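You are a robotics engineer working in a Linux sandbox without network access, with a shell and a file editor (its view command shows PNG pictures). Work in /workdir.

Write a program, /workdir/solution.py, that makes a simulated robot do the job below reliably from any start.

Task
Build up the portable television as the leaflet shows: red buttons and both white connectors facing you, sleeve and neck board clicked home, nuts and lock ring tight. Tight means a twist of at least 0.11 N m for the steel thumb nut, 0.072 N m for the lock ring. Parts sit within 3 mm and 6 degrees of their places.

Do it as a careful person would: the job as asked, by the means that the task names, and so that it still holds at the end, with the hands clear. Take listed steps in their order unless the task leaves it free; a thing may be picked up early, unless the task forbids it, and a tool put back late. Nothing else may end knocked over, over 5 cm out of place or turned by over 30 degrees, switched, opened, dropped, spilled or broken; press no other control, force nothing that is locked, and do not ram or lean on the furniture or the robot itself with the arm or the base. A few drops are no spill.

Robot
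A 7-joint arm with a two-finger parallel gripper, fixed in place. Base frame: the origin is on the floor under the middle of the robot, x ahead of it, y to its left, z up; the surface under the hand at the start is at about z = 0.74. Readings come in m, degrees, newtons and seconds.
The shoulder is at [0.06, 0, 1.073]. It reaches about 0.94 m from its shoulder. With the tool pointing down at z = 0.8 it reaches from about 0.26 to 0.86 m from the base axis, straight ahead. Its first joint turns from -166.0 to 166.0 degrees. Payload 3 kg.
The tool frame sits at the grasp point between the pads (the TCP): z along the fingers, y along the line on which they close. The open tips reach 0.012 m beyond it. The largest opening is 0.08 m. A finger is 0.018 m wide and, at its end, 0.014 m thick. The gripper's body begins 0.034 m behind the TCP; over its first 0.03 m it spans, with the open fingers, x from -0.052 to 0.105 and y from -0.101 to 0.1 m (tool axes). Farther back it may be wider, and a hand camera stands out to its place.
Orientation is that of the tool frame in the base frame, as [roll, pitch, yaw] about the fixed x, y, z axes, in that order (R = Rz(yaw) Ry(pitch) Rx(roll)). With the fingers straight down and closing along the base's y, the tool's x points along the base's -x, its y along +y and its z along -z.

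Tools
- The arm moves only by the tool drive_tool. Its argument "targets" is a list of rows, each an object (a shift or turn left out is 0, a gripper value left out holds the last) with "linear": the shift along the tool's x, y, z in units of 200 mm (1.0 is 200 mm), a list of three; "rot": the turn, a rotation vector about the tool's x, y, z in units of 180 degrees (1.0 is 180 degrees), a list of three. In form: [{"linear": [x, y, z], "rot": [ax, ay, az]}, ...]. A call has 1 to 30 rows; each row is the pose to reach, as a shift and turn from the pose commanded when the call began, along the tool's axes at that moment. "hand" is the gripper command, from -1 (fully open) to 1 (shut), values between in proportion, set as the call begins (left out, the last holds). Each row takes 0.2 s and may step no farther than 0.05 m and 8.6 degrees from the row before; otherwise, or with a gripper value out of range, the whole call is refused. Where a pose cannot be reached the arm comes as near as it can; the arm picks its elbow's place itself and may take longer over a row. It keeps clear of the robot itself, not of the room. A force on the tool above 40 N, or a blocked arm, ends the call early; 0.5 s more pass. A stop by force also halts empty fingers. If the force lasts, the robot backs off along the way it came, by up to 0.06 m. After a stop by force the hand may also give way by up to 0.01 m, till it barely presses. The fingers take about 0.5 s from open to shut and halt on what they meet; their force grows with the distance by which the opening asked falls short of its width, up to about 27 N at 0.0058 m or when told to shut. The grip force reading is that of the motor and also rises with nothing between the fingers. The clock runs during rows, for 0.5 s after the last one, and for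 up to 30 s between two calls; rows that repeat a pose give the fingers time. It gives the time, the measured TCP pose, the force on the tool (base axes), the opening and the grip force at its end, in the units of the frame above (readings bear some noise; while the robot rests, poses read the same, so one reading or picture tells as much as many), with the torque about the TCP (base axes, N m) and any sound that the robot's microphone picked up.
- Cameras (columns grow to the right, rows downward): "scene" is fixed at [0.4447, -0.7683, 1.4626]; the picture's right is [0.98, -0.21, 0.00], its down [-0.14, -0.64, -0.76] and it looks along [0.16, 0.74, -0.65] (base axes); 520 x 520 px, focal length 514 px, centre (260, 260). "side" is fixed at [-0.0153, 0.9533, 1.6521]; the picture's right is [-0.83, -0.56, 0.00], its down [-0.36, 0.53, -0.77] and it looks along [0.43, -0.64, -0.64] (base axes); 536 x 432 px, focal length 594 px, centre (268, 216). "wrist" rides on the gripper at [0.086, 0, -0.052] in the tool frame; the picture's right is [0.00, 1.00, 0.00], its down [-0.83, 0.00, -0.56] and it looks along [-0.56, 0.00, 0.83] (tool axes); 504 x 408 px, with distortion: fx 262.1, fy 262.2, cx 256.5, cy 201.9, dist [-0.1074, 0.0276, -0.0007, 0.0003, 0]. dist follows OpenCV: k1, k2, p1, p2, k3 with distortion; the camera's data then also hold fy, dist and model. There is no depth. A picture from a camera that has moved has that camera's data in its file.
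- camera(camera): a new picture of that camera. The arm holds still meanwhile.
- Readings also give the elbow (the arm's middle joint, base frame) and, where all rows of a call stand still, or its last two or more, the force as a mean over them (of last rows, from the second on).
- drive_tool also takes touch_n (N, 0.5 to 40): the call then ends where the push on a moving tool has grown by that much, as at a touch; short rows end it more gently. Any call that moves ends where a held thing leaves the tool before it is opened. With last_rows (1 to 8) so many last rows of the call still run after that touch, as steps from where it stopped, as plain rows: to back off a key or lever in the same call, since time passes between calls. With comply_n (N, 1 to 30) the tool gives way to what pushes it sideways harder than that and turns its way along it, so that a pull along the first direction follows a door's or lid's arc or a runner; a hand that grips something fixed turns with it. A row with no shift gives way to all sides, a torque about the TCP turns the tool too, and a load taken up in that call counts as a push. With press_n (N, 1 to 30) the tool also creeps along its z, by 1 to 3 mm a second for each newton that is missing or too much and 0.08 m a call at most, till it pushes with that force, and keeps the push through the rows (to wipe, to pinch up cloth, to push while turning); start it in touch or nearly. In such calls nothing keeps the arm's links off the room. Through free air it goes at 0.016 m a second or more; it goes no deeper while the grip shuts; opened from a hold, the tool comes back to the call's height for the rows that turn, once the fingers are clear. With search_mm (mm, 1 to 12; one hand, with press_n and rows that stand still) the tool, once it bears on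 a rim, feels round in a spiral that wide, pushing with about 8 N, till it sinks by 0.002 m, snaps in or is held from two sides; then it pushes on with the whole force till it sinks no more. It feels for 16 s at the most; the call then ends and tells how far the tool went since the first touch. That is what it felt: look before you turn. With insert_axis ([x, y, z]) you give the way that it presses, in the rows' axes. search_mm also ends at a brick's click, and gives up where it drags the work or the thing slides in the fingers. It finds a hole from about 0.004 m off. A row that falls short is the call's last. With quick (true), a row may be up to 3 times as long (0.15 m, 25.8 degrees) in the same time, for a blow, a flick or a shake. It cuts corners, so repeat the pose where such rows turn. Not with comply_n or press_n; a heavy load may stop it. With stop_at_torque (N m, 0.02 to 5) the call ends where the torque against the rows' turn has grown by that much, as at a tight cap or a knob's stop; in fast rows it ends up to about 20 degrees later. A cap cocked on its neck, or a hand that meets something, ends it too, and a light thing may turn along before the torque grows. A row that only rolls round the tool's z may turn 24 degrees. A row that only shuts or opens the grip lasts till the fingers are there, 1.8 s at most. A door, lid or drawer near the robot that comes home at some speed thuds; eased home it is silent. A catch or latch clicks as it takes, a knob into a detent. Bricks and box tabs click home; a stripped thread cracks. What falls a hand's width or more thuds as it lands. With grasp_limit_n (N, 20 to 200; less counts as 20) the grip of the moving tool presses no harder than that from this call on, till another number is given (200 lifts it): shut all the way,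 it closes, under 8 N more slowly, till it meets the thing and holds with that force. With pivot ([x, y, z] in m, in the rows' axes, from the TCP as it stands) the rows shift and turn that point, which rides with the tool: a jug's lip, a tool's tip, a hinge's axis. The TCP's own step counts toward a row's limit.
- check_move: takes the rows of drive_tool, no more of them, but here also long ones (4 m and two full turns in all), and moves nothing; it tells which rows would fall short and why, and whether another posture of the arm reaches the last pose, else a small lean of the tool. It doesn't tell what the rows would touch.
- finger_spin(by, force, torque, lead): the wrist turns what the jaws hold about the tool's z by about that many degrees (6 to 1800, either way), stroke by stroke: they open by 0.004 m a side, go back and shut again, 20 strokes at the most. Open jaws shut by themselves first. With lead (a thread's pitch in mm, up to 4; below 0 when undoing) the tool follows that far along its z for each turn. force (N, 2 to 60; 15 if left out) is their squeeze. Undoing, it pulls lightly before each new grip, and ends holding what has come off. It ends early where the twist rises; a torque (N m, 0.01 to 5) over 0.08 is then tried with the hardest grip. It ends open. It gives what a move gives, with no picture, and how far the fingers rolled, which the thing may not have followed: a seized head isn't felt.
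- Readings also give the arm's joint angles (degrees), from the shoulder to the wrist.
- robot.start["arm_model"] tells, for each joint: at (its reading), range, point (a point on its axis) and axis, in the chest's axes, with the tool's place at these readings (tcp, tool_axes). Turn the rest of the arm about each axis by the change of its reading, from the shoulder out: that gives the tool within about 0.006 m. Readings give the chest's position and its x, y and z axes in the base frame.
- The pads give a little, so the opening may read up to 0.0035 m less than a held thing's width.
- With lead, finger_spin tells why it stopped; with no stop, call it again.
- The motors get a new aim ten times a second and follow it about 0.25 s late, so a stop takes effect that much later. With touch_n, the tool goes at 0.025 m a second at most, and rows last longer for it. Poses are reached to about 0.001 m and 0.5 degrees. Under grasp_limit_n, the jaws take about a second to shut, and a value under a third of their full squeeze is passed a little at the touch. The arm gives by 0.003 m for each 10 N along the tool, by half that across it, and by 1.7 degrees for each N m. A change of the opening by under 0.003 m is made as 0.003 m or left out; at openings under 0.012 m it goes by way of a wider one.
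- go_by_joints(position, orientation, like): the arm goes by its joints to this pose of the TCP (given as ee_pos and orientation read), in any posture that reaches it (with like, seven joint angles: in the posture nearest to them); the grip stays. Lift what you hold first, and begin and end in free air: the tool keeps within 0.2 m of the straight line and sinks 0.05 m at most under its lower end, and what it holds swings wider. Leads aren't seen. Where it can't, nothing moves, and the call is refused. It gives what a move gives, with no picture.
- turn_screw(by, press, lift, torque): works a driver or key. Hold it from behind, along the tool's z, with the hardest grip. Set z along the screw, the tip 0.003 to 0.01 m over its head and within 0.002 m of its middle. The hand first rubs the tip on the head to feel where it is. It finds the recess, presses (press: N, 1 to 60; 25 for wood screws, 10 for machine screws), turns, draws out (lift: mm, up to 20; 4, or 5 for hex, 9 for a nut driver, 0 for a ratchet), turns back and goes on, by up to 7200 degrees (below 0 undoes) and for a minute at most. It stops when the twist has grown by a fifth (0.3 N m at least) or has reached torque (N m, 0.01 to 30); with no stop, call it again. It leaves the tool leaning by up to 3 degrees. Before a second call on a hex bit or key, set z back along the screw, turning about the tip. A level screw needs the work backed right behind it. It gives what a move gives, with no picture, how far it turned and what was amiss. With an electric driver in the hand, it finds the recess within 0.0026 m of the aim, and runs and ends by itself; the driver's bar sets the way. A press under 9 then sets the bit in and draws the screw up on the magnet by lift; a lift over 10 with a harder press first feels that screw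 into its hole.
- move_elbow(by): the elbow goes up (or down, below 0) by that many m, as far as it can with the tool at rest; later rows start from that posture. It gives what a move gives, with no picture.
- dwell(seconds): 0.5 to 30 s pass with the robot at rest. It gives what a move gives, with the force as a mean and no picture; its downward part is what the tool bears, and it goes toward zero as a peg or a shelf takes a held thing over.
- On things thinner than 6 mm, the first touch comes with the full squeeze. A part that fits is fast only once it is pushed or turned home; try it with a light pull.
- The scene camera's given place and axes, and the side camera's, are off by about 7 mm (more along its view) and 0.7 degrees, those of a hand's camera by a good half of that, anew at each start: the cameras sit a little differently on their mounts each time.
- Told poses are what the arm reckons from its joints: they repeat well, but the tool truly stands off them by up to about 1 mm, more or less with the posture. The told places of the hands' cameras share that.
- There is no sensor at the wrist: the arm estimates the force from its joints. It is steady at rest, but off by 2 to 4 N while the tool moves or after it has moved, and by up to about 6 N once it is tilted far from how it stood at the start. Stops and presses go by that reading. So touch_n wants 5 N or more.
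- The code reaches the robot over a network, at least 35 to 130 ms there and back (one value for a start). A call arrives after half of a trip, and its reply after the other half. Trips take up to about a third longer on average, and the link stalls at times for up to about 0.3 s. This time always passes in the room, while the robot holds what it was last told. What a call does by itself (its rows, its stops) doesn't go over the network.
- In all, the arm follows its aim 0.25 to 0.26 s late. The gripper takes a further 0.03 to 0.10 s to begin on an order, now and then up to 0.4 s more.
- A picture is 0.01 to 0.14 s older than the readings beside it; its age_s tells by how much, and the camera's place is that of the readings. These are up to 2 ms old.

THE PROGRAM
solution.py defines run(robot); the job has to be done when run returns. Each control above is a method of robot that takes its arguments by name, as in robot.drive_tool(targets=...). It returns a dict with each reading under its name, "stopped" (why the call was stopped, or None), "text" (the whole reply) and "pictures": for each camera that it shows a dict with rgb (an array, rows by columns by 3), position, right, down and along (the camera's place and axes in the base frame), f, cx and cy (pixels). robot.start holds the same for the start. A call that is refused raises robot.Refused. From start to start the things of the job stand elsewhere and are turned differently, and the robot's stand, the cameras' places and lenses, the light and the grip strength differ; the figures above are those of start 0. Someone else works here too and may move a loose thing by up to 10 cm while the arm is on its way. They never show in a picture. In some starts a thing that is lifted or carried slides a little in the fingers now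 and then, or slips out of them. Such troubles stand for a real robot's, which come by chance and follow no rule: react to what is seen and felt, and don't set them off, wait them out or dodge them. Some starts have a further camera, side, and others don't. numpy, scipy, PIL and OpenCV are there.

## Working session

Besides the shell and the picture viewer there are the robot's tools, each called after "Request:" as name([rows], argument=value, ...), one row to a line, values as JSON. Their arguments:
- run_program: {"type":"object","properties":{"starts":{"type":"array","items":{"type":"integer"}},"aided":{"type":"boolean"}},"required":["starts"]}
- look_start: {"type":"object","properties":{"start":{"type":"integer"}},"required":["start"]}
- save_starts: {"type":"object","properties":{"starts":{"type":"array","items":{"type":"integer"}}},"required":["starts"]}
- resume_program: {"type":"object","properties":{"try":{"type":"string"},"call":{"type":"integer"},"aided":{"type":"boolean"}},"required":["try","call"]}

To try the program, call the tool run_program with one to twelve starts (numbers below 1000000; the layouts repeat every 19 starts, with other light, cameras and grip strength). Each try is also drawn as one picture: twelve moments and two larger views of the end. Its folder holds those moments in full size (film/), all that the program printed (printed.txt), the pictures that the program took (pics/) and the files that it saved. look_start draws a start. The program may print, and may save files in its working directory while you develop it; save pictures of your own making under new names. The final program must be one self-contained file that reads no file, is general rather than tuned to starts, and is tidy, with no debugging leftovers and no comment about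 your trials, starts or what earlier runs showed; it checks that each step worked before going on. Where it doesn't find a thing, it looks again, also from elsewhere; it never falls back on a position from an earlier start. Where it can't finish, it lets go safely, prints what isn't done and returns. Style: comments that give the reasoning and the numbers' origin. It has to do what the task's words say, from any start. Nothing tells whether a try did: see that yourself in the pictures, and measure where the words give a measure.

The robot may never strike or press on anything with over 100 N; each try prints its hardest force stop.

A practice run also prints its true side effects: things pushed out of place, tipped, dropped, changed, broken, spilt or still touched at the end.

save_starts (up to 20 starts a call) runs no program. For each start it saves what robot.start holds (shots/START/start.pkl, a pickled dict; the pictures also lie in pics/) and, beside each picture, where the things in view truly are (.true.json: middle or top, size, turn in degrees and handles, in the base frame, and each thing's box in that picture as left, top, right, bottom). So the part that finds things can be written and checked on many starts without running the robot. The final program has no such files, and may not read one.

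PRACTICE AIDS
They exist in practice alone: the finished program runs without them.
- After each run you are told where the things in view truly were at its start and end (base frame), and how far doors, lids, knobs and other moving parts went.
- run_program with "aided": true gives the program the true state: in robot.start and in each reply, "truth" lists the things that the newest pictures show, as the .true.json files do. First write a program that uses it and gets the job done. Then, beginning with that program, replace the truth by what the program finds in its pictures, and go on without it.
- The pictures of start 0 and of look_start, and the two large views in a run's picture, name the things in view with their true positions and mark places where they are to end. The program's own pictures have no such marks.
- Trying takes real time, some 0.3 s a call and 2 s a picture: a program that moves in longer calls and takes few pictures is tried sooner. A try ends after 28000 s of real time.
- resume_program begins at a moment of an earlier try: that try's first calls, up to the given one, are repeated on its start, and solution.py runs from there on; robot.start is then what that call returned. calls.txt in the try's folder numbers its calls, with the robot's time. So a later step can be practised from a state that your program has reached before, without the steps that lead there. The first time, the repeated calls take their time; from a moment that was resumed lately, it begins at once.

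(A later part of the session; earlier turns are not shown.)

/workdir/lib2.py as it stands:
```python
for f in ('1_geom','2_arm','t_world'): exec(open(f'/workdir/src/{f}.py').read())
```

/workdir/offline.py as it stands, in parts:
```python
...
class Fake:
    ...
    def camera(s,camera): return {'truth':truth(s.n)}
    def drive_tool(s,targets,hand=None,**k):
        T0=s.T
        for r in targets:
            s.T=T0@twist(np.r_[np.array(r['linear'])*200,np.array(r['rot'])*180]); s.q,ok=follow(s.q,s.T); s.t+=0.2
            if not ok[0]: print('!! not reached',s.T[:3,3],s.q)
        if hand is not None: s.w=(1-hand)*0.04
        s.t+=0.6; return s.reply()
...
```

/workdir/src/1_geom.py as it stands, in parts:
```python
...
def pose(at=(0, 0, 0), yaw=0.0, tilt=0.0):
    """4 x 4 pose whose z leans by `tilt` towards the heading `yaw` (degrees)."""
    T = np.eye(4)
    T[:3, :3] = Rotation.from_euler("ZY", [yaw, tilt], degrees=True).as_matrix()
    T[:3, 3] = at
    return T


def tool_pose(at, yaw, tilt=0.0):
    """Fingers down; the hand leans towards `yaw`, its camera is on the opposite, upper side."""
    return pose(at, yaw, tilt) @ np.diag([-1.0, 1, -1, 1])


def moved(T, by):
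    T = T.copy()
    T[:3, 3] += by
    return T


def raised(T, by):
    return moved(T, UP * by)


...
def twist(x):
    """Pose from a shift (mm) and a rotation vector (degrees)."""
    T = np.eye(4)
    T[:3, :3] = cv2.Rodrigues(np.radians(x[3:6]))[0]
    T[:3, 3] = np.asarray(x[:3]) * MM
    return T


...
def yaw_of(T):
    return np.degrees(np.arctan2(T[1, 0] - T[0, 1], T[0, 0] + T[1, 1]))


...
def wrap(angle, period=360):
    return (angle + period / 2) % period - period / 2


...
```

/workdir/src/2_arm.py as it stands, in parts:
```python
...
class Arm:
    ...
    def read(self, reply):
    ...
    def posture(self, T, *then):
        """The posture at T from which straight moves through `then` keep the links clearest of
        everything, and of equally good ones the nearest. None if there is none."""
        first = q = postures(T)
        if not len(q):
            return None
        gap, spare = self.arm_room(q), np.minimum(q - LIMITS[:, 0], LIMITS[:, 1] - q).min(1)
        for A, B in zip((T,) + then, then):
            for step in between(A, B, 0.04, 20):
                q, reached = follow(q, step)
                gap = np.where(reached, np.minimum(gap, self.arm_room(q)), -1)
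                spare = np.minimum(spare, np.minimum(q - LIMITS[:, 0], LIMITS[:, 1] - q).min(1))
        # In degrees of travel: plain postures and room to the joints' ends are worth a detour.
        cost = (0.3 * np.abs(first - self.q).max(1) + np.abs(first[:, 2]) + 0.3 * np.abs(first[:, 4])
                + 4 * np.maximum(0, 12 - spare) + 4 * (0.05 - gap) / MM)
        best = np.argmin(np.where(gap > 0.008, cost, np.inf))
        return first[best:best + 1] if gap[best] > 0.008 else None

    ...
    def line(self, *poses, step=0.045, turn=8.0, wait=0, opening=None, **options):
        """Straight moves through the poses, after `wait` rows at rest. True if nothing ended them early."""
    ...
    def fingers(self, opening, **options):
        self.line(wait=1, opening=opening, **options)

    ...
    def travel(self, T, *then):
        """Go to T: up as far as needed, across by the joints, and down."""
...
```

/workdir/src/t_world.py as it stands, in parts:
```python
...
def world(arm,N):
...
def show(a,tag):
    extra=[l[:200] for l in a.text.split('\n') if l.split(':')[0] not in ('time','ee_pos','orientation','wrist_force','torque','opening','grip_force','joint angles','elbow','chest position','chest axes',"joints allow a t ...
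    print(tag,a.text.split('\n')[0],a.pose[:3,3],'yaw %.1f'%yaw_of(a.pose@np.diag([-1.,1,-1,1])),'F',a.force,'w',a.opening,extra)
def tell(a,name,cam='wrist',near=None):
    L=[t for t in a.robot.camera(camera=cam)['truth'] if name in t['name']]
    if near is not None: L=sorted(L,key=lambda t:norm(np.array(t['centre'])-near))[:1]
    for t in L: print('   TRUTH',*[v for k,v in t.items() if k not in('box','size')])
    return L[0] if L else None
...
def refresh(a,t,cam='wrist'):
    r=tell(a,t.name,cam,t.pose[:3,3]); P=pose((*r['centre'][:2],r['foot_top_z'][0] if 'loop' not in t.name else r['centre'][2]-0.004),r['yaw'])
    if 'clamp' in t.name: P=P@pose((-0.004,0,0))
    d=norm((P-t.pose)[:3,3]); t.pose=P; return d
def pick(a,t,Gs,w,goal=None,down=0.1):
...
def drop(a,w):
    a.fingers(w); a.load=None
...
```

```bash
cd /workdir; cat > solution.py <<'E'
exec(open('/workdir/lib2.py').read())
def rings(a):
    print('   ',[(t['yaw'],t['foot_top_z'][0]) for t in a.robot.camera(camera='wrist')['truth'] if 'lock' in t['name'] or 'six' in t['name'] or 'yoke' in t['name']])
def run(robot):
    a=Arm(robot); rings(a)
    P=lambda y: tool_pose(N+[0,0,0.951],y)
    a.line(P(0),opening=0.05)
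    for k in range(2):
        a.line(P(75),turn=23); a.line(P(-75),turn=23,wait=4,opening=0,grasp_limit_n=20); rings(a); a.fingers(0.05)
    for t in (0.04,0.07,0.1,0.13,0.16,0.2,0.3):
        a.line(P(60),turn=23,opening=0.05)
        r=robot.finger_spin(by=100,force=10,torque=t); a.read(r); a.aim=a.pose; show(a,'spin %.2f'%t); rings(a)
    a.line(raised(a.aim,0.05)); world(a,N); a.things=[t for t in a.things if 'ring' not in t.name]
    B=get(a,'neck board')
    for tilt in (0,10,-10):
        try: g=pick(a,B,V(15,(90,270),tilt),0.07,[pose(N+[0,0,0.961],-90)]); break
        except Trouble as e: print(e)
    T=g@inv(a.grasp); a.travel(raised(T,0.04),T); tell(a,'neck board')
    a.line(raised(T,0.016)); a.line(raised(T,-0.003),touch_n=6); show(a,'board down'); tell(a,'neck board')
    for k in range(6):
        if 'heard' in a.text: break
        a.line(raised(a.aim,-0.002)); show(a,'push'); tell(a,'neck board')
        if a.force[2]>25: break
E
```

```text
(no output)
```

Request:
resume_program(try="028_start11", call=167, aided=true)

```text
start 11: the program ran to its end; ended at 354 s after 56 calls; force stops 0; side effects: pt neck is still touched; picture: runs/030_start11/film.png
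truly, at the start (base frame, m): oval speaker middle [0.723, 0.158, 0.754], turned -171.0 degrees; button board middle [0.711, -0.37, 0.768], turned -90.0 degrees; degaussing loop middle [0.54, 0.203, 0.744], turned 99.0 degrees; deflection yoke middle [0.711, 0.295, 0.766], turned 142.0 degrees; yoke clamp middle [0.772, -0.141, 0.745], turned 47.0 degrees; purity ring middle [0.635, -0.41, 0.761], turned -90.0 degrees; purity ring middle [0.555, -0.34, 0.761], turned -90.0 degrees; four-pole ring middle [0.555, -0.48, 0.761], turned -90.0 degrees; four-pole ring middle [0.635, -0.34, 0.761], turned -90.0 degrees; six-pole ring middle [0.555, -0.41, 0.761], turned -90.0 degrees; six-pole ring middle [0.635, -0.48, 0.761], turned -90.0 degrees; steel thumb nut middle [0.637, -0.297, 0.748], turned 34.0 degrees; steel thumb nut middle [0.77, -0.213, 0.748], turned -143.0 degrees; magnet sleeve middle [0.626, -0.538, 0.755], turned 9.0 degrees; lock ring middle [0.763, -0.395, 0.745], turned -57.0 degrees; neck board middle [0.79, -0.002, 0.751], turned -43.0 degrees
truly, at the end (base frame, m): oval speaker middle [0.723, 0.158, 0.754], turned -171.0 degrees; button board middle [0.711, -0.37, 0.768], turned -90.0 degrees; degaussing loop middle [0.54, 0.203, 0.744], turned 99.0 degrees; deflection yoke middle [0.625, -0.08, 0.888], turned -91.0 degrees; yoke clamp middle [0.624, -0.085, 0.907], turned -92.0 degrees; purity ring middle [0.625, -0.08, 0.92], turned -90.0 degrees; purity ring middle [0.625, -0.08, 0.922], turned -90.0 degrees; four-pole ring middle [0.625, -0.08, 0.925], turned -90.0 degrees; four-pole ring middle [0.625, -0.08, 0.928], turned -90.0 degrees; six-pole ring middle [0.625, -0.08, 0.931], turned -90.0 degrees; six-pole ring middle [0.625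, -0.08, 0.933], turned -90.0 degrees; steel thumb nut middle [0.637, -0.297, 0.748], turned 34.0 degrees; steel thumb nut middle [0.77, -0.213, 0.748], turned -143.0 degrees; magnet sleeve middle [0.625, -0.08, 0.929], turned -90.0 degrees; lock ring middle [0.625, -0.08, 0.94], turned -27.0 degrees; neck board middle [0.625, -0.08, 0.973], turned -90.0 degrees
 (-17.0, 0.935)]
spin 0.16 time: 309.8 [ 0.6246 -0.0803  0.9511] yaw 56.7 F [ 0.   0.6 -1.2] w 0.0583 ['stops so far: 1, the hardest at 40 N', 'fingers rolled: 2.0', 'strokes: 2', 'stopped: the twist at the wrist rose to the torque asked for']
    [(-91.0, 0.862), (-92.0, 0.902), (-90.0, 0.929), (-90.0, 0.932), (-19.0, 0.935)]
spin 0.20 time: 322.3 [ 0.6246 -0.0802  0.9511] yaw 53.5 F [-1.4  2.1 -1.3] w 0.0593 ['stops so far: 1, the hardest at 40 N', 'fingers rolled: 2.0', 'strokes: 2', 'stopped: the twist at the wrist rose to the torque asked for']
    [(-91.0, 0.862), (-92.0, 0.902), (-90.0, 0.929), (-90.0, 0.932), (-22.0, 0.935)]
spin 0.30 time: 334.7 [ 0.6248 -0.08    0.9511] yaw 48.7 F [-1.8 -0.4 -1.2] w 0.0593 ['stops so far: 1, the hardest at 40 N', 'fingers rolled: 2.0', 'strokes: 2', 'stopped: the twist at the wrist rose to the torque asked for']
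    [(-91.0, 0.862), (-92.0, 0.902), (-90.0, 0.929), (-90.0, 0.932), (-27.0, 0.935)]
   TRUTH neck board [0.79, -0.002, 0.751] -43.0 0 [0.74, 0.763]
got neck board time: 342.4 [ 0.79   -0.0017  0.7552] yaw 46.9 F [ 0.1  0.  -1.6] w 0.0508 ['stops so far: 1, the hardest at 40 N']
   TRUTH neck board [0.625, -0.08, 1.012] -90.0 0 [1.0, 1.023]
board down time: 349.1 [ 0.6248 -0.0798  0.9788] yaw -0.3 F [-0.4  0.  -1.4] w 0.0508 ['stops so far: 1, the hardest at 40 N', "stopped in row 1: the force on the tool changed by as much as was asked; the commanded pose now lies on the row's line, as far along as the tool got"]
   TRUTH neck board [0.625, -0.08, 0.975] -90.0 0 [0.963, 0.986]
push time: 350.0 [ 0.6248 -0.0798  0.9787] yaw -0.3 F [-1.5  0.   1.9] w 0.0508 ['stops so far: 1, the hardest at 40 N']
   TRUTH neck board [0.625, -0.08, 0.975] -90.0 0 [0.963, 0.986]
push time: 350.8 [ 0.6248 -0.0798  0.9787] yaw -0.3 F [-2.7  0.1  5.7] w 0.0508 ['stops so far: 1, the hardest at 40 N']
   TRUTH neck board [0.625, -0.08, 0.975] -90.0 0 [0.963, 0.986]
push time: 351.7 [ 0.6248 -0.0798  0.9786] yaw -0.3 F [-4.   0.5  9.5] w 0.0508 ['stops so far: 1, the hardest at 40 N']
   TRUTH neck board [0.625, -0.08, 0.974] -90.0 0 [0.963, 0.986]
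push time: 352.6 [ 0.6248 -0.0798  0.9785] yaw -0.3 F [-5.3  0.6 13.4] w 0.0508 ['stops so far: 1, the hardest at 40 N']
   TRUTH neck board [0.625, -0.08, 0.974] -90.0 0 [0.963, 0.986]
push time: 353.4 [ 0.6245 -0.0798  0.9775] yaw -0.3 F [-7.7  1.1 17.1] w 0.0508 ['heard: snap', 'stops so far: 1, the hardest at 40 N']
   TRUTH neck board [0.625, -0.08, 0.973] -90.0 0 [0.962, 0.985]
```

```bash
cd /workdir; cut -c1-230 runs/030_start11/printed.txt | head -16
```

```text
    [(-91.0, 0.862), (-92.0, 0.902), (-90.0, 0.929), (-90.0, 0.932), (0.0, 0.936)]
    [(-91.0, 0.862), (-92.0, 0.902), (-90.0, 0.929), (-90.0, 0.932), (-150.0, 0.936)]
    [(-91.0, 0.862), (-92.0, 0.902), (-90.0, 0.929), (-90.0, 0.932), (60.0, 0.935)]
spin 0.04 time: 259.6 [ 0.6249 -0.0795  0.9512] yaw 43.1 F [-0.8  0.5 -2.6] w 0.0604 ['stops so far: 1, the hardest at 40 N', 'fingers rolled: 42.0', 'strokes: 2', 'stopped: the twist at the wrist rose to the torque asked for']
    [(-91.0, 0.862), (-92.0, 0.902), (-90.0, 0.929), (-90.0, 0.932), (0.0, 0.935)]
spin 0.07 time: 271.7 [ 0.6249 -0.0794  0.9512] yaw 57.5 F [-1.3 -0.6 -2.1] w 0.0604 ['stops so far: 1, the hardest at 40 N', 'fingers rolled: 2.0', 'strokes: 2', 'stopped: the twist at the wrist rose to the torque asked for']
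    [(-91.0, 0.862), (-92.0, 0.902), (-90.0, 0.929), (-90.0, 0.932), (-4.0, 0.935)]
spin 0.10 time: 284.1 [ 0.6251 -0.0794  0.9513] yaw 58.0 F [-1.   0.4 -1.8] w 0.06 ['stops so far: 1, the hardest at 40 N', 'fingers rolled: 2.0', 'strokes: 2', 'stopped: the twist at the wrist rose to the torque asked for']
    [(-91.0, 0.862), (-92.0, 0.902), (-90.0, 0.929), (-90.0, 0.932), (-9.0, 0.935)]
spin 0.13 time: 296.6 [ 0.6248 -0.0799  0.9511] yaw 58.2 F [ 1.2 -0.9 -3.5] w 0.0593 ['stops so far: 1, the hardest at 40 N', 'fingers rolled: 2.0', 'strokes: 2', 'stopped: the twist at the wrist rose to the torque asked for']
    [(-91.0, 0.862), (-92.0, 0.902), (-90.0, 0.929), (-90.0, 0.932), (-17.0, 0.935)]
spin 0.16 time: 309.8 [ 0.6246 -0.0803  0.9511] yaw 56.7 F [ 0.   0.6 -1.2] w 0.0583 ['stops so far: 1, the hardest at 40 N', 'fingers rolled: 2.0', 'strokes: 2', 'stopped: the twist at the wrist rose to the torque asked for']
    [(-91.0, 0.862), (-92.0, 0.902), (-90.0, 0.929), (-90.0, 0.932), (-19.0, 0.935)]
spin 0.20 time: 322.3 [ 0.6246 -0.0802  0.9511] yaw 53.5 F [-1.4  2.1 -1.3] w 0.0593 ['stops so far: 1, the hardest at 40 N', 'fingers rolled: 2.0', 'strokes: 2', 'stopped: the twist at the wrist rose to the torque asked for']
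    [(-91.0, 0.862), (-92.0, 0.902), (-90.0, 0.929), (-90.0, 0.932), (-22.0, 0.935)]
spin 0.30 time: 334.7 [ 0.6248 -0.08    0.9511] yaw 48.7 F [-1.8 -0.4 -1.2] w 0.0593 ['stops so far: 1, the hardest at 40 N', 'fingers rolled: 2.0', 'strokes: 2', 'stopped: the twist at the wrist rose to the torque asked for']
```

```bash
cd /workdir; cat > solution.py <<'E'
import time
def run(robot):
    t=time.time()
    r=robot.drive_tool(targets=[{}]*6,hand=1); print(r['grip_force'],r['opening'],t%10000)
    robot.dwell(seconds=10); print(time.time()%10000)
E
```

```text
(no output)
```

Request:
run_program(starts=[20,21,22,24,25,26,27,28])

```text
start 20: the program ran to its end; ended at 13 s after 2 calls; force stops 0; side effects: none; picture: runs/031_start20/film.png
truly, at the start (base frame, m): oval speaker middle [0.622, 0.203, 0.754], turned -97.0 degrees; button board middle [0.711, -0.27, 0.768], turned -90.0 degrees; degaussing loop middle [0.704, 0.383, 0.744], turned 26.0 degrees; deflection yoke middle [0.909, 0.214, 0.766], turned 61.0 degrees; yoke clamp middle [0.779, -0.422, 0.745], turned 89.0 degrees; purity ring middle [0.636, -0.311, 0.761], turned -90.0 degrees; purity ring middle [0.555, -0.24, 0.761], turned -90.0 degrees; four-pole ring middle [0.555, -0.38, 0.761], turned -90.0 degrees; four-pole ring middle [0.635, -0.24, 0.761], turned -90.0 degrees; six-pole ring middle [0.555, -0.31, 0.761], turned -90.0 degrees; six-pole ring middle [0.635, -0.38, 0.761], turned -90.0 degrees; steel thumb nut middle [0.842, 0.038, 0.748], turned 18.0 degrees; steel thumb nut middle [0.798, -0.081, 0.748], turned -121.0 degrees; magnet sleeve middle [0.774, -0.166, 0.755], turned -46.0 degrees; lock ring middle [0.421, -0.447, 0.745], turned -99.0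 degrees; neck board middle [0.79, 0.154, 0.751], turned 25.0 degrees
truly, at the end (base frame, m): oval speaker middle [0.622, 0.203, 0.754], turned -97.0 degrees; button board middle [0.711, -0.27, 0.768], turned -90.0 degrees; degaussing loop middle [0.704, 0.383, 0.744], turned 26.0 degrees; deflection yoke middle [0.909, 0.214, 0.766], turned 61.0 degrees; yoke clamp middle [0.779, -0.422, 0.745], turned 89.0 degrees; purity ring middle [0.636, -0.311, 0.761], turned -90.0 degrees; purity ring middle [0.555, -0.24, 0.761], turned -90.0 degrees; four-pole ring middle [0.555, -0.38, 0.761], turned -90.0 degrees; four-pole ring middle [0.635, -0.24, 0.761], turned -90.0 degrees; six-pole ring middle [0.555, -0.31, 0.761], turned -90.0 degrees; six-pole ring middle [0.635, -0.38, 0.761], turned -90.0 degrees; steel thumb nut middle [0.842, 0.038, 0.748], turned 18.0 degrees; steel thumb nut middle [0.798, -0.081, 0.748], turned -121.0 degrees; magnet sleeve middle [0.774, -0.166, 0.755], turned -46.0 degrees; lock ring middle [0.421, -0.447, 0.745], turned -99.0 degrees; neck board middle [0.79, 0.154, 0.751], turned 25.0 degrees
27.2 0.0 8662.771996974945
8667.929122447968

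start 21: the program ran to its end; ended at 13 s after 2 calls; force stops 0; side effects: none; picture: runs/031_start21/film.png
truly, at the start (base frame, m): oval speaker middle [0.934, 0.037, 0.754], turned -17.0 degrees; button board middle [0.711, -0.37, 0.768], turned -90.0 degrees; degaussing loop middle [0.533, 0.208, 0.744], turned -56.0 degrees; deflection yoke middle [0.76, 0.195, 0.766], turned 46.0 degrees; yoke clamp middle [0.786, -0.418, 0.745], turned 41.0 degrees; purity ring middle [0.635, -0.41, 0.761], turned -90.0 degrees; purity ring middle [0.555, -0.34, 0.761], turned -90.0 degrees; four-pole ring middle [0.555, -0.48, 0.761], turned -90.0 degrees; four-pole ring middle [0.635, -0.34, 0.761], turned -90.0 degrees; six-pole ring middle [0.555, -0.41, 0.761], turned -90.0 degrees; six-pole ring middle [0.635, -0.48, 0.761], turned -90.0 degrees; steel thumb nut middle [0.745, 0.112, 0.748], turned -80.0 degrees; steel thumb nut middle [0.785, -0.218, 0.748], turned 165.0 degrees; magnet sleeve middle [0.465, -0.341, 0.755], turned -4.0 degrees; lock ring middle [0.675, -0.539, 0.745], turned 105.0 degrees; neck board middle [0.816, -0.023, 0.751], turned 44.0 degrees
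truly, at the end (base frame, m): oval speaker middle [0.934, 0.037, 0.754], turned -17.0 degrees; button board middle [0.711, -0.37, 0.768], turned -90.0 degrees; degaussing loop middle [0.533, 0.208, 0.744], turned -56.0 degrees; deflection yoke middle [0.76, 0.195, 0.766], turned 46.0 degrees; yoke clamp middle [0.786, -0.418, 0.745], turned 41.0 degrees; purity ring middle [0.635, -0.41, 0.761], turned -90.0 degrees; purity ring middle [0.555, -0.34, 0.761], turned -90.0 degrees; four-pole ring middle [0.555, -0.48, 0.761], turned -90.0 degrees; four-pole ring middle [0.635, -0.34, 0.761], turned -90.0 degrees; six-pole ring middle [0.555, -0.41, 0.761], turned -90.0 degrees; six-pole ring middle [0.635, -0.48, 0.761], turned -90.0 degrees; steel thumb nut middle [0.745, 0.112, 0.748], turned -80.0 degrees; steel thumb nut middle [0.785, -0.218, 0.748], turned 165.0 degrees; magnet sleeve middle [0.465, -0.341, 0.755], turned -4.0 degrees; lock ring middle [0.675, -0.539, 0.745], turned 105.0 degrees; neck board middle [0.816, -0.023, 0.751], turned 44.0 degrees
32.7 0.0 8662.540049314499
8667.366587400436

start 22: the program ran to its end; ended at 13 s after 2 calls; force stops 0; side effects: none; picture: runs/031_start22/film.png
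truly, at the start (base frame, m): oval speaker middle [0.776, 0.258, 0.754], turned 2.0 degrees; button board middle [0.711, -0.17, 0.768], turned -90.0 degrees; degaussing loop middle [0.552, 0.379, 0.744], turned -13.0 degrees; deflection yoke middle [0.887, 0.215, 0.766], turned -38.0 degrees; yoke clamp middle [0.781, -0.04, 0.745], turned -66.0 degrees; purity ring middle [0.635, -0.21, 0.761], turned -90.0 degrees; purity ring middle [0.555, -0.14, 0.761], turned -90.0 degrees; four-pole ring middle [0.555, -0.28, 0.761], turned -90.0 degrees; four-pole ring middle [0.635, -0.14, 0.761], turned -90.0 degrees; six-pole ring middle [0.555, -0.21, 0.761], turned -90.0 degrees; six-pole ring middle [0.635, -0.28, 0.761], turned -90.0 degrees; steel thumb nut middle [0.784, -0.235, 0.748], turned -13.0 degrees; steel thumb nut middle [0.803, 0.161, 0.748], turned 172.0 degrees; magnet sleeve middle [0.629, -0.35, 0.755], turned 52.0 degrees; lock ring middle [0.449, -0.325, 0.745], turned -74.0 degrees; neck board middle [0.792, 0.385, 0.751], turned 80.0 degrees
truly, at the end (base frame, m): oval speaker middle [0.776, 0.258, 0.754], turned 2.0 degrees; button board middle [0.711, -0.17, 0.768], turned -90.0 degrees; degaussing loop middle [0.552, 0.379, 0.744], turned -13.0 degrees; deflection yoke middle [0.887, 0.215, 0.766], turned -38.0 degrees; yoke clamp middle [0.781, -0.04, 0.745], turned -66.0 degrees; purity ring middle [0.635, -0.21, 0.761], turned -90.0 degrees; purity ring middle [0.555, -0.14, 0.761], turned -90.0 degrees; four-pole ring middle [0.555, -0.28, 0.761], turned -90.0 degrees; four-pole ring middle [0.635, -0.14, 0.761], turned -90.0 degrees; six-pole ring middle [0.555, -0.21, 0.761], turned -90.0 degrees; six-pole ring middle [0.635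, -0.28, 0.761], turned -90.0 degrees; steel thumb nut middle [0.784, -0.235, 0.748], turned -13.0 degrees; steel thumb nut middle [0.803, 0.161, 0.748], turned 172.0 degrees; magnet sleeve middle [0.629, -0.35, 0.755], turned 52.0 degrees; lock ring middle [0.449, -0.325, 0.745], turned -74.0 degrees; neck board middle [0.792, 0.385, 0.751], turned 80.0 degrees
31.0 0.0 8680.323224306107
8685.09769320488

start 24: the program ran to its end; ended at 13 s after 2 calls; force stops 0; side effects: none; picture: runs/031_start24/film.png
truly, at the start (base frame, m): oval speaker middle [0.388, 0.101, 0.754], turned 7.0 degrees; button board middle [0.711, -0.27, 0.768], turned -90.0 degrees; degaussing loop middle [0.482, 0.328, 0.744], turned 97.0 degrees; deflection yoke middle [0.787, 0.275, 0.766], turned 161.0 degrees; yoke clamp middle [0.769, -0.193, 0.745], turned -110.0 degrees; purity ring middle [0.635, -0.31, 0.761], turned -90.0 degrees; purity ring middle [0.555, -0.24, 0.761], turned -90.0 degrees; four-pole ring middle [0.555, -0.38, 0.761], turned -90.0 degrees; four-pole ring middle [0.635, -0.24, 0.761], turned -90.0 degrees; six-pole ring middle [0.555, -0.31, 0.761], turned -90.0 degrees; six-pole ring middle [0.635, -0.38, 0.761], turned -90.0 degrees; steel thumb nut middle [0.781, 0.058, 0.748], turned -54.0 degrees; steel thumb nut middle [0.86, 0.101, 0.748], turned -60.0 degrees; magnet sleeve middle [0.762, -0.302, 0.755], turned 56.0 degrees; lock ring middle [0.747, -0.446, 0.745], turned -48.0 degrees; neck board middle [0.819, 0.174, 0.751], turned -32.0 degrees
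truly, at the end (base frame, m): oval speaker middle [0.388, 0.101, 0.754], turned 7.0 degrees; button board middle [0.711, -0.27, 0.768], turned -90.0 degrees; degaussing loop middle [0.482, 0.328, 0.744], turned 97.0 degrees; deflection yoke middle [0.787, 0.275, 0.766], turned 161.0 degrees; yoke clamp middle [0.769, -0.193, 0.745], turned -110.0 degrees; purity ring middle [0.635, -0.31, 0.761], turned -90.0 degrees; purity ring middle [0.555, -0.24, 0.761], turned -90.0 degrees; four-pole ring middle [0.555, -0.38, 0.761], turned -90.0 degrees; four-pole ring middle [0.635, -0.24, 0.761], turned -90.0 degrees; six-pole ring middle [0.555, -0.31, 0.761], turned -90.0 degrees; six-pole ring middle [0.635, -0.38, 0.761], turned -90.0 degrees; steel thumb nut middle [0.781, 0.058, 0.748], turned -54.0 degrees; steel thumb nut middle [0.86, 0.101, 0.748], turned -60.0 degrees; magnet sleeve middle [0.762, -0.302, 0.755], turned 56.0 degrees; lock ring middle [0.747, -0.446, 0.745], turned -48.0 degrees; neck board middle [0.819, 0.174, 0.751], turned -32.0 degrees
22.9 0.0 8661.605803728104
8667.088547229767

start 25: the program ran to its end; ended at 13 s after 2 calls; force stops 0; side effects: none; picture: runs/031_start25/film.png
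truly, at the start (base frame, m): oval speaker middle [0.919, 0.053, 0.754], turned -166.0 degrees; button board middle [0.711, -0.37, 0.768], turned -90.0 degrees; degaussing loop middle [0.531, 0.168, 0.744], turned -95.0 degrees; deflection yoke middle [0.747, 0.208, 0.766], turned -166.0 degrees; yoke clamp middle [0.778, -0.287, 0.745], turned -78.0 degrees; purity ring middle [0.635, -0.41, 0.761], turned -90.0 degrees; purity ring middle [0.555, -0.34, 0.761], turned -90.0 degrees; four-pole ring middle [0.555, -0.48, 0.761], turned -90.0 degrees; four-pole ring middle [0.635, -0.34, 0.761], turned -90.0 degrees; six-pole ring middle [0.555, -0.41, 0.761], turned -90.0 degrees; six-pole ring middle [0.635, -0.48, 0.761], turned -90.0 degrees; steel thumb nut middle [0.474, -0.24, 0.748], turned -157.0 degrees; steel thumb nut middle [0.776, -0.142, 0.748], turned -161.0 degrees; magnet sleeve middle [0.788, -0.45, 0.755], turned -110.0 degrees; lock ring middle [0.61, -0.564, 0.745], turned 23.0 degrees; neck board middle [0.824, 0.061, 0.751], turned 180.0 degrees
truly, at the end (base frame, m): oval speaker middle [0.919, 0.053, 0.754], turned -166.0 degrees; button board middle [0.711, -0.37, 0.768], turned -90.0 degrees; degaussing loop middle [0.531, 0.168, 0.744], turned -95.0 degrees; deflection yoke middle [0.747, 0.208, 0.766], turned -166.0 degrees; yoke clamp middle [0.778, -0.287, 0.745], turned -78.0 degrees; purity ring middle [0.635, -0.41, 0.761], turned -90.0 degrees; purity ring middle [0.555, -0.34, 0.761], turned -90.0 degrees; four-pole ring middle [0.555, -0.48, 0.761], turned -90.0 degrees; four-pole ring middle [0.635, -0.34, 0.761], turned -90.0 degrees; six-pole ring middle [0.555, -0.41, 0.761], turned -90.0 degrees; six-pole ring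 middle [0.635, -0.48, 0.761], turned -90.0 degrees; steel thumb nut middle [0.474, -0.24, 0.748], turned -157.0 degrees; steel thumb nut middle [0.776, -0.142, 0.748], turned -161.0 degrees; magnet sleeve middle [0.788, -0.45, 0.755], turned -110.0 degrees; lock ring middle [0.61, -0.564, 0.745], turned 23.0 degrees; neck board middle [0.824, 0.061, 0.751], turned 180.0 degrees
22.2 0.0 8679.649260759354
8684.255411863327

start 26: the program ran to its end; ended at 13 s after 2 calls; force stops 0; side effects: none; picture: runs/031_start26/film.png
truly, at the start (base frame, m): oval speaker middle [0.764, 0.184, 0.754], turned -84.0 degrees; button board middle [0.711, -0.27, 0.768], turned -90.0 degrees; degaussing loop middle [0.548, 0.351, 0.744], turned 70.0 degrees; deflection yoke middle [0.799, 0.334, 0.766], turned -66.0 degrees; yoke clamp middle [0.709, -0.449, 0.745], turned 168.0 degrees; purity ring middle [0.635, -0.31, 0.761], turned -90.0 degrees; purity ring middle [0.555, -0.24, 0.761], turned -90.0 degrees; four-pole ring middle [0.555, -0.38, 0.761], turned -90.0 degrees; four-pole ring middle [0.635, -0.24, 0.761], turned -90.0 degrees; six-pole ring middle [0.555, -0.31, 0.761], turned -90.0 degrees; six-pole ring middle [0.635, -0.38, 0.761], turned -90.0 degrees; steel thumb nut middle [0.479, -0.222, 0.748], turned -128.0 degrees; steel thumb nut middle [0.418, -0.013, 0.748], turned 149.0 degrees; magnet sleeve middle [0.765, -0.319, 0.755], turned 20.0 degrees; lock ring middle [0.356, -0.273, 0.745], turned 162.0 degrees; neck board middle [0.885, 0.165, 0.751], turned -60.0 degrees
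truly, at the end (base frame, m): oval speaker middle [0.764, 0.184, 0.754], turned -84.0 degrees; button board middle [0.711, -0.27, 0.768], turned -90.0 degrees; degaussing loop middle [0.548, 0.351, 0.744], turned 70.0 degrees; deflection yoke middle [0.799, 0.334, 0.766], turned -66.0 degrees; yoke clamp middle [0.709, -0.449, 0.745], turned 168.0 degrees; purity ring middle [0.635, -0.31, 0.761], turned -90.0 degrees; purity ring middle [0.555, -0.24, 0.761], turned -90.0 degrees; four-pole ring middle [0.555, -0.38, 0.761], turned -90.0 degrees; four-pole ring middle [0.635, -0.24, 0.761], turned -90.0 degrees; six-pole ring middle [0.555, -0.31, 0.761], turned -90.0 degrees; six-pole ring middle [0.635, -0.38, 0.761], turned -90.0 degrees; steel thumb nut middle [0.479, -0.222, 0.748], turned -128.0 degrees; steel thumb nut middle [0.418, -0.013, 0.748], turned 149.0 degrees; magnet sleeve middle [0.765, -0.319, 0.755], turned 20.0 degrees; lock ring middle [0.356, -0.273, 0.745], turned 162.0 degrees; neck board middle [0.885, 0.165, 0.751], turned -60.0 degrees
20.7 0.0 8679.698126792908
8684.316762208939

start 27: the program ran to its end; ended at 13 s after 2 calls; force stops 0; side effects: none; picture: runs/031_start27/film.png
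truly, at the start (base frame, m): oval speaker middle [0.767, 0.224, 0.754], turned -95.0 degrees; button board middle [0.711, -0.27, 0.768], turned -90.0 degrees; degaussing loop middle [0.532, 0.289, 0.744], turned 34.0 degrees; deflection yoke middle [0.725, 0.329, 0.766], turned 138.0 degrees; yoke clamp middle [0.778, -0.235, 0.745], turned -97.0 degrees; purity ring middle [0.635, -0.31, 0.761], turned -90.0 degrees; purity ring middle [0.555, -0.24, 0.761], turned -90.0 degrees; four-pole ring middle [0.555, -0.38, 0.761], turned -90.0 degrees; four-pole ring middle [0.635, -0.24, 0.761], turned -90.0 degrees; six-pole ring middle [0.555, -0.31, 0.761], turned -90.0 degrees; six-pole ring middle [0.635, -0.38, 0.761], turned -90.0 degrees; steel thumb nut middle [0.79, 0.077, 0.748], turned 86.0 degrees; steel thumb nut middle [0.774, -0.313, 0.748], turned 52.0 degrees; magnet sleeve middle [0.784, -0.115, 0.755], turned -53.0 degrees; lock ring middle [0.767, -0.443, 0.745], turned -98.0 degrees; neck board middle [0.87, 0.09, 0.751], turned 49.0 degrees
truly, at the end (base frame, m): oval speaker middle [0.767, 0.224, 0.754], turned -95.0 degrees; button board middle [0.711, -0.27, 0.768], turned -90.0 degrees; degaussing loop middle [0.532, 0.289, 0.744], turned 34.0 degrees; deflection yoke middle [0.725, 0.329, 0.766], turned 138.0 degrees; yoke clamp middle [0.778, -0.235, 0.745], turned -97.0 degrees; purity ring middle [0.635, -0.31, 0.761], turned -90.0 degrees; purity ring middle [0.555, -0.24, 0.761], turned -90.0 degrees; four-pole ring middle [0.555, -0.38, 0.761], turned -90.0 degrees; four-pole ring middle [0.635, -0.24, 0.761], turned -90.0 degrees; six-pole ring middle [0.555, -0.31, 0.761], turned -90.0 degrees; six-pole ring middle [0.635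, -0.38, 0.761], turned -90.0 degrees; steel thumb nut middle [0.79, 0.077, 0.748], turned 86.0 degrees; steel thumb nut middle [0.774, -0.313, 0.748], turned 52.0 degrees; magnet sleeve middle [0.784, -0.115, 0.755], turned -53.0 degrees; lock ring middle [0.767, -0.443, 0.745], turned -98.0 degrees; neck board middle [0.87, 0.09, 0.751], turned 49.0 degrees
30.5 0.0 8679.114896059036
8683.64030623436

start 28: the program ran to its end; ended at 13 s after 2 calls; force stops 0; side effects: none; picture: runs/031_start28/film.png
truly, at the start (base frame, m): oval speaker middle [0.939, 0.078, 0.754], turned 168.0 degrees; button board middle [0.711, -0.37, 0.768], turned -90.0 degrees; degaussing loop middle [0.577, 0.163, 0.744], turned 79.0 degrees; deflection yoke middle [0.748, 0.255, 0.766], turned -90.0 degrees; yoke clamp middle [0.615, -0.545, 0.745], turned 90.0 degrees; purity ring middle [0.635, -0.41, 0.761], turned -90.0 degrees; purity ring middle [0.555, -0.34, 0.761], turned -90.0 degrees; four-pole ring middle [0.555, -0.48, 0.761], turned -90.0 degrees; four-pole ring middle [0.635, -0.34, 0.761], turned -90.0 degrees; six-pole ring middle [0.555, -0.41, 0.761], turned -90.0 degrees; six-pole ring middle [0.635, -0.48, 0.761], turned -90.0 degrees; steel thumb nut middle [0.766, -0.29, 0.748], turned -111.0 degrees; steel thumb nut middle [0.769, -0.356, 0.748], turned -6.0 degrees; magnet sleeve middle [0.792, -0.429, 0.755], turned -93.0 degrees; lock ring middle [0.752, -0.543, 0.745], turned -83.0 degrees; neck board middle [0.834, 0.032, 0.751], turned 139.0 degrees
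truly, at the end (base frame, m): oval speaker middle [0.939, 0.078, 0.754], turned 168.0 degrees; button board middle [0.711, -0.37, 0.768], turned -90.0 degrees; degaussing loop middle [0.577, 0.163, 0.744], turned 79.0 degrees; deflection yoke middle [0.748, 0.255, 0.766], turned -90.0 degrees; yoke clamp middle [0.615, -0.545, 0.745], turned 90.0 degrees; purity ring middle [0.635, -0.41, 0.761], turned -90.0 degrees; purity ring middle [0.555, -0.34, 0.761], turned -90.0 degrees; four-pole ring middle [0.555, -0.48, 0.761], turned -90.0 degrees; four-pole ring middle [0.635, -0.34, 0.761], turned -90.0 degrees; six-pole ring middle [0.555, -0.41, 0.761], turned -90.0 degrees; six-pole ring middle [0.635, -0.48, 0.761], turned -90.0 degrees; steel thumb nut middle [0.766, -0.29, 0.748], turned -111.0 degrees; steel thumb nut middle [0.769, -0.356, 0.748], turned -6.0 degrees; magnet sleeve middle [0.792, -0.429, 0.755], turned -93.0 degrees; lock ring middle [0.752, -0.543, 0.745], turned -83.0 degrees; neck board middle [0.834, 0.032, 0.751], turned 139.0 degrees
17.9 0.0 8662.936555624008
8668.378820180893
```

```bash
cd /workdir; cat > solution.py <<'E'
exec(open('/workdir/lib2.py').read())
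def run(robot):
    a=Arm(robot)
    N=np.array([0.625,max(t['centre'][1] for t in robot.camera(camera='scene')['truth'] if 'purity' in t['name'])+0.26,0])
    world(a,N); L=get(a,'loop')
    F=min((L.pose@pose(yaw=s) for s in (0,180)),key=lambda F:F[0,0])   # held side at +x of F
    G=tool_pose((0.09,0,0.0125),-90); y=N[1]+0.33
    way=[F@G,raised(F@G,0.01)]; mid=pose((0.37,y,TABLE),yaw_of(F)); way.append(raised(mid@G,0.01))
    for k in (1,2,3): way.append(raised(pose((0.37-0.11*k/3,y,TABLE),yaw_of(F)+wrap(180-yaw_of(F))*k/3)@G,0.01))
    a.fingers(0.025); a.travel(raised(way[0],0.04),*way); a.line(way[0]); a.fingers(0); a.line(*way[1:],step=0.03); a.line(raised(a.aim,-0.009)); show(a,'edge'); a.fingers(0.02); refresh(a,L); robot.camera(camera='scene')
    E=pose((0.26,y,TABLE),180)
    T=E@tool_pose((0.09,0,0.0),-90); a.line(T); a.fingers(0,grasp_limit_n=20); show(a,'deep')
    a.line(*[moved(T,[0.18*(1-np.cos(t)),0,0.18*np.sin(t)]) for t in np.radians([20,40,55])]); a.line(raised(a.aim,0.06)); show(a,'up'); tell(a,'loop','scene'); robot.camera(camera='wrist')
    P=[(-30,1.17,0),(-30,0.994,0),(0,0.994,10),(38,0.994,25),(42,0.95,35),(46,0.905,42),(68,0.873,42),(82,0.84,42),(87,0.818,42)]
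    Ts=[pose(N+[0,y*MM,z])@twist([0,0,0,-r,0,0])@tool_pose((0,0,0.002),0) for y,z,r in P]
    a.line(raised(a.aim,1.17-a.aim[2,3])); a.travel(*Ts); show(a,'there'); tell(a,'loop','scene')
    for T in Ts[1:]:
        a.line(T,step=0.03); tell(a,'loop','scene')
    show(a,'laid'); drop(a,0.02); a.line(a.aim@pose((0,0,-0.05))); show(a,'rel'); refresh(a,L,'scene'); a.robot.camera(camera='wrist')
E
python3 offline.py 11 2>&1 | grep -v TRUTH | cut -c1-150;  python3 offline.py 9 2>&1 | grep -v TRUTH | cut -c1-150
```

```text
edge time: 9.3 [0.17   0.25   0.7535] yaw 90.0 F [0 0 0] w 0.0 []
deep time: 11.7 [0.17 0.25 0.74] yaw 90.0 F [0 0 0] w 0.0 []
!! not reached [0.1754 0.25   0.7708] [[  94.6028   24.1263  -43.0972  154.7059 -112.8526  -17.4045   77.9989]]
!! not reached [0.2121 0.25   0.8557] [[ 119.7439   22.6796  -72.4343  148.0811 -136.6249  -32.3612  100.0875]]
!! not reached [0.2294 0.25   0.8716] [[ 120.0811   22.8767  -75.4682  145.7804 -139.298   -35.2438  100.7055]]
!! not reached [0.2468 0.25   0.8874] [[ 119.8044   23.1434  -77.8593  143.3222 -141.4937  -38.1089  100.9246]]
!! not reached [0.2468 0.25   0.9174] [[ 128.6849   21.5428  -86.6216  141.9909 -146.5908  -41.738   106.1101]]
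!! not reached [0.2468 0.25   0.9474] [[ 137.7163   20.8896  -95.8045  140.5116 -150.301   -45.7258  109.7956]]
up time: 14.5 [0.2468 0.25   0.9474] yaw 90.0 F [0 0 0] w 0.0 []
!! not reached [0.2468 0.25   0.992 ] [[ 148.7788   21.9433 -107.9206  137.9536 -153.2886  -52.2805  112.4467]]
!! not reached [0.2468 0.25   1.0365] [[ 154.5089   25.0115 -116.0003  134.8524 -153.826   -59.4861  112.2069]]
!! not reached [0.2468 0.25   1.081 ] [[ 157.0383   27.6506 -121.1863  130.9028 -154.352   -66.5239  111.8636]]
!! not reached [0.2468 0.25   1.1255] [[ 157.9677   29.2816 -124.7141  126.0796 -155.1714  -73.2289  111.9039]]
!! not reached [0.2468 0.25   1.17  ] [[ 157.899    29.8913 -127.0581  120.3952 -156.1543  -79.6529  112.3036]]
Traceback (most recent call last):
  File "/workdir/offline.py", line 29, in <module>
    exec(open('/workdir/solution.py').read()); run(Fake(int(sys.argv[1])))
                                               ~~~^^^^^^^^^^^^^^^^^^^^^^^^
  File "<string>", line 16, in run
  File "<string>", line 241, in travel
Trouble: there is no free way
edge time: 11.2 [0.17   0.25   0.7535] yaw 90.0 F [0 0 0] w 0.0 []
deep time: 13.6 [0.17 0.25 0.74] yaw 90.0 F [0 0 0] w 0.0 []
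!! not reached [0.1754 0.25   0.7708] [[  91.6962   23.8585  -40.3716  154.6245 -113.3905  -16.5839   78.1228]]
!! not reached [0.1809 0.25   0.8016] [[ 106.7002   23.4991  -55.0503  152.7646 -123.5337  -23.0841   89.781 ]]
!! not reached [0.2121 0.25   0.8557] [[ 119.1639   22.1453  -71.6593  147.904  -137.5859  -32.0387  101.1015]]
!! not reached [0.2294 0.25   0.8716] [[ 119.55     22.2791  -74.7102  145.6079 -140.2808  -34.9092  101.7426]]
!! not reached [0.2468 0.25   0.8874] [[ 119.3232   22.4908  -77.1202  143.155  -142.4896  -37.7653  101.9734]]
!! not reached [0.2468 0.25   0.9174] [[ 128.4108   20.6859  -85.9753  141.8115 -147.7699  -41.3544  107.3858]]
!! not reached [0.2468 0.25   0.9474] [[ 137.8939   19.7994  -95.4683  140.3194 -151.6764  -45.2908  111.3189]]
up time: 16.4 [0.2468 0.25   0.9474] yaw 90.0 F [0 0 0] w 0.0 []
!! not reached [0.2468 0.25   0.992 ] [[ 149.7708   20.6985 -108.243   137.7662 -154.7171  -51.8119  114.0817]]
!! not reached [0.2468 0.25   1.0365] [[ 155.6732   23.9564 -116.514   134.702  -154.94    -59.0703  113.5288]]
!! not reached [0.2468 0.25   1.081 ] [[ 158.2      26.7286 -121.6923  130.7753 -155.2643  -66.148   112.9911]]
!! not reached [0.2468 0.25   1.1255] [[ 159.1261   28.4392 -125.1837  125.9658 -155.9669  -72.8823  112.9278]]
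!! not reached [0.2468 0.25   1.17  ] [[ 159.0674   29.0992 -127.4888  120.29   -156.8791  -79.3306  113.2705]]
Traceback (most recent call last):
  File "/workdir/offline.py", line 29, in <module>
    exec(open('/workdir/solution.py').read()); run(Fake(int(sys.argv[1])))
                                               ~~~^^^^^^^^^^^^^^^^^^^^^^^^
  File "<string>", line 16, in run
  File "<string>", line 241, in travel
Trouble: there is no free way
```

```bash
cd /workdir && sed -i 's/y=N\[1\]+0.33/y=0.39/' solution.py && python3 - <<'E'
import re
s=open('/workdir/src/2_arm.py').read()
s=s.replace("+ 4 * np.maximum(0, 12 - spare)","+ 4 * np.maximum(0, 12 - spare) + 2 * np.maximum(0, 20 - first[:, 5])")
open('/workdir/src/2_arm.py','w').write(s)
E
for n in 11 9 3 1; do python3 offline.py $n 2>&1 | grep -v TRUTH | cut -c1-150 | tail -7; done
```

```text
edge time: 9.9 [0.17   0.39   0.7535] yaw 90.0 F [0 0 0] w 0.0 []
deep time: 12.3 [0.17 0.39 0.74] yaw 90.0 F [0 0 0] w 0.0 []
up time: 15.1 [0.2468 0.39   0.9474] yaw 90.0 F [0 0 0] w 0.0 []
there time: 19.1 [ 0.625 -0.11   1.172] yaw 0.0 F [0 0 0] w 0.0 []
laid time: 27.7 [0.625  0.0083 0.8195] yaw 0.0 F [0 0 0] w 0.0 []
rel time: 29.5 [0.625  0.0418 0.8566] yaw 0.0 F [0 0 0] w 0.02 []
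edge time: 12.2 [0.17   0.39   0.7535] yaw 90.0 F [0 0 0] w 0.0 []
deep time: 14.6 [0.17 0.39 0.74] yaw 90.0 F [0 0 0] w 0.0 []
up time: 17.4 [0.2468 0.39   0.9474] yaw 90.0 F [0 0 0] w 0.0 []
there time: 20.5 [ 0.625 -0.11   1.172] yaw 0.0 F [0 0 0] w 0.0 []
laid time: 29.1 [0.625  0.0083 0.8195] yaw 0.0 F [0 0 0] w 0.0 []
rel time: 30.9 [0.625  0.0418 0.8566] yaw 0.0 F [0 0 0] w 0.02 []
edge time: 8.3 [0.17   0.39   0.7535] yaw 90.0 F [0 0 0] w 0.0 []
deep time: 10.7 [0.17 0.39 0.74] yaw 90.0 F [0 0 0] w 0.0 []
up time: 13.5 [0.2468 0.39   0.9474] yaw 90.0 F [0 0 0] w 0.0 []
there time: 17.9 [0.625 0.09  1.172] yaw -0.0 F [0 0 0] w 0.0 []
laid time: 26.5 [0.625  0.2083 0.8195] yaw 0.0 F [0 0 0] w 0.0 []
rel time: 28.3 [0.625  0.2418 0.8566] yaw 0.0 F [0 0 0] w 0.02 []
edge time: 10.0 [0.17   0.39   0.7535] yaw 90.0 F [0 0 0] w 0.0 []
deep time: 12.4 [0.17 0.39 0.74] yaw 90.0 F [0 0 0] w 0.0 []
up time: 15.2 [0.2468 0.39   0.9474] yaw 90.0 F [0 0 0] w 0.0 []
there time: 18.4 [ 0.625 -0.01   1.172] yaw 0.0 F [0 0 0] w 0.0 []
laid time: 27.0 [0.625  0.1083 0.8195] yaw -0.0 F [0 0 0] w 0.0 []
rel time: 28.8 [0.625  0.1418 0.8566] yaw -0.0 F [0 0 0] w 0.02 []
```

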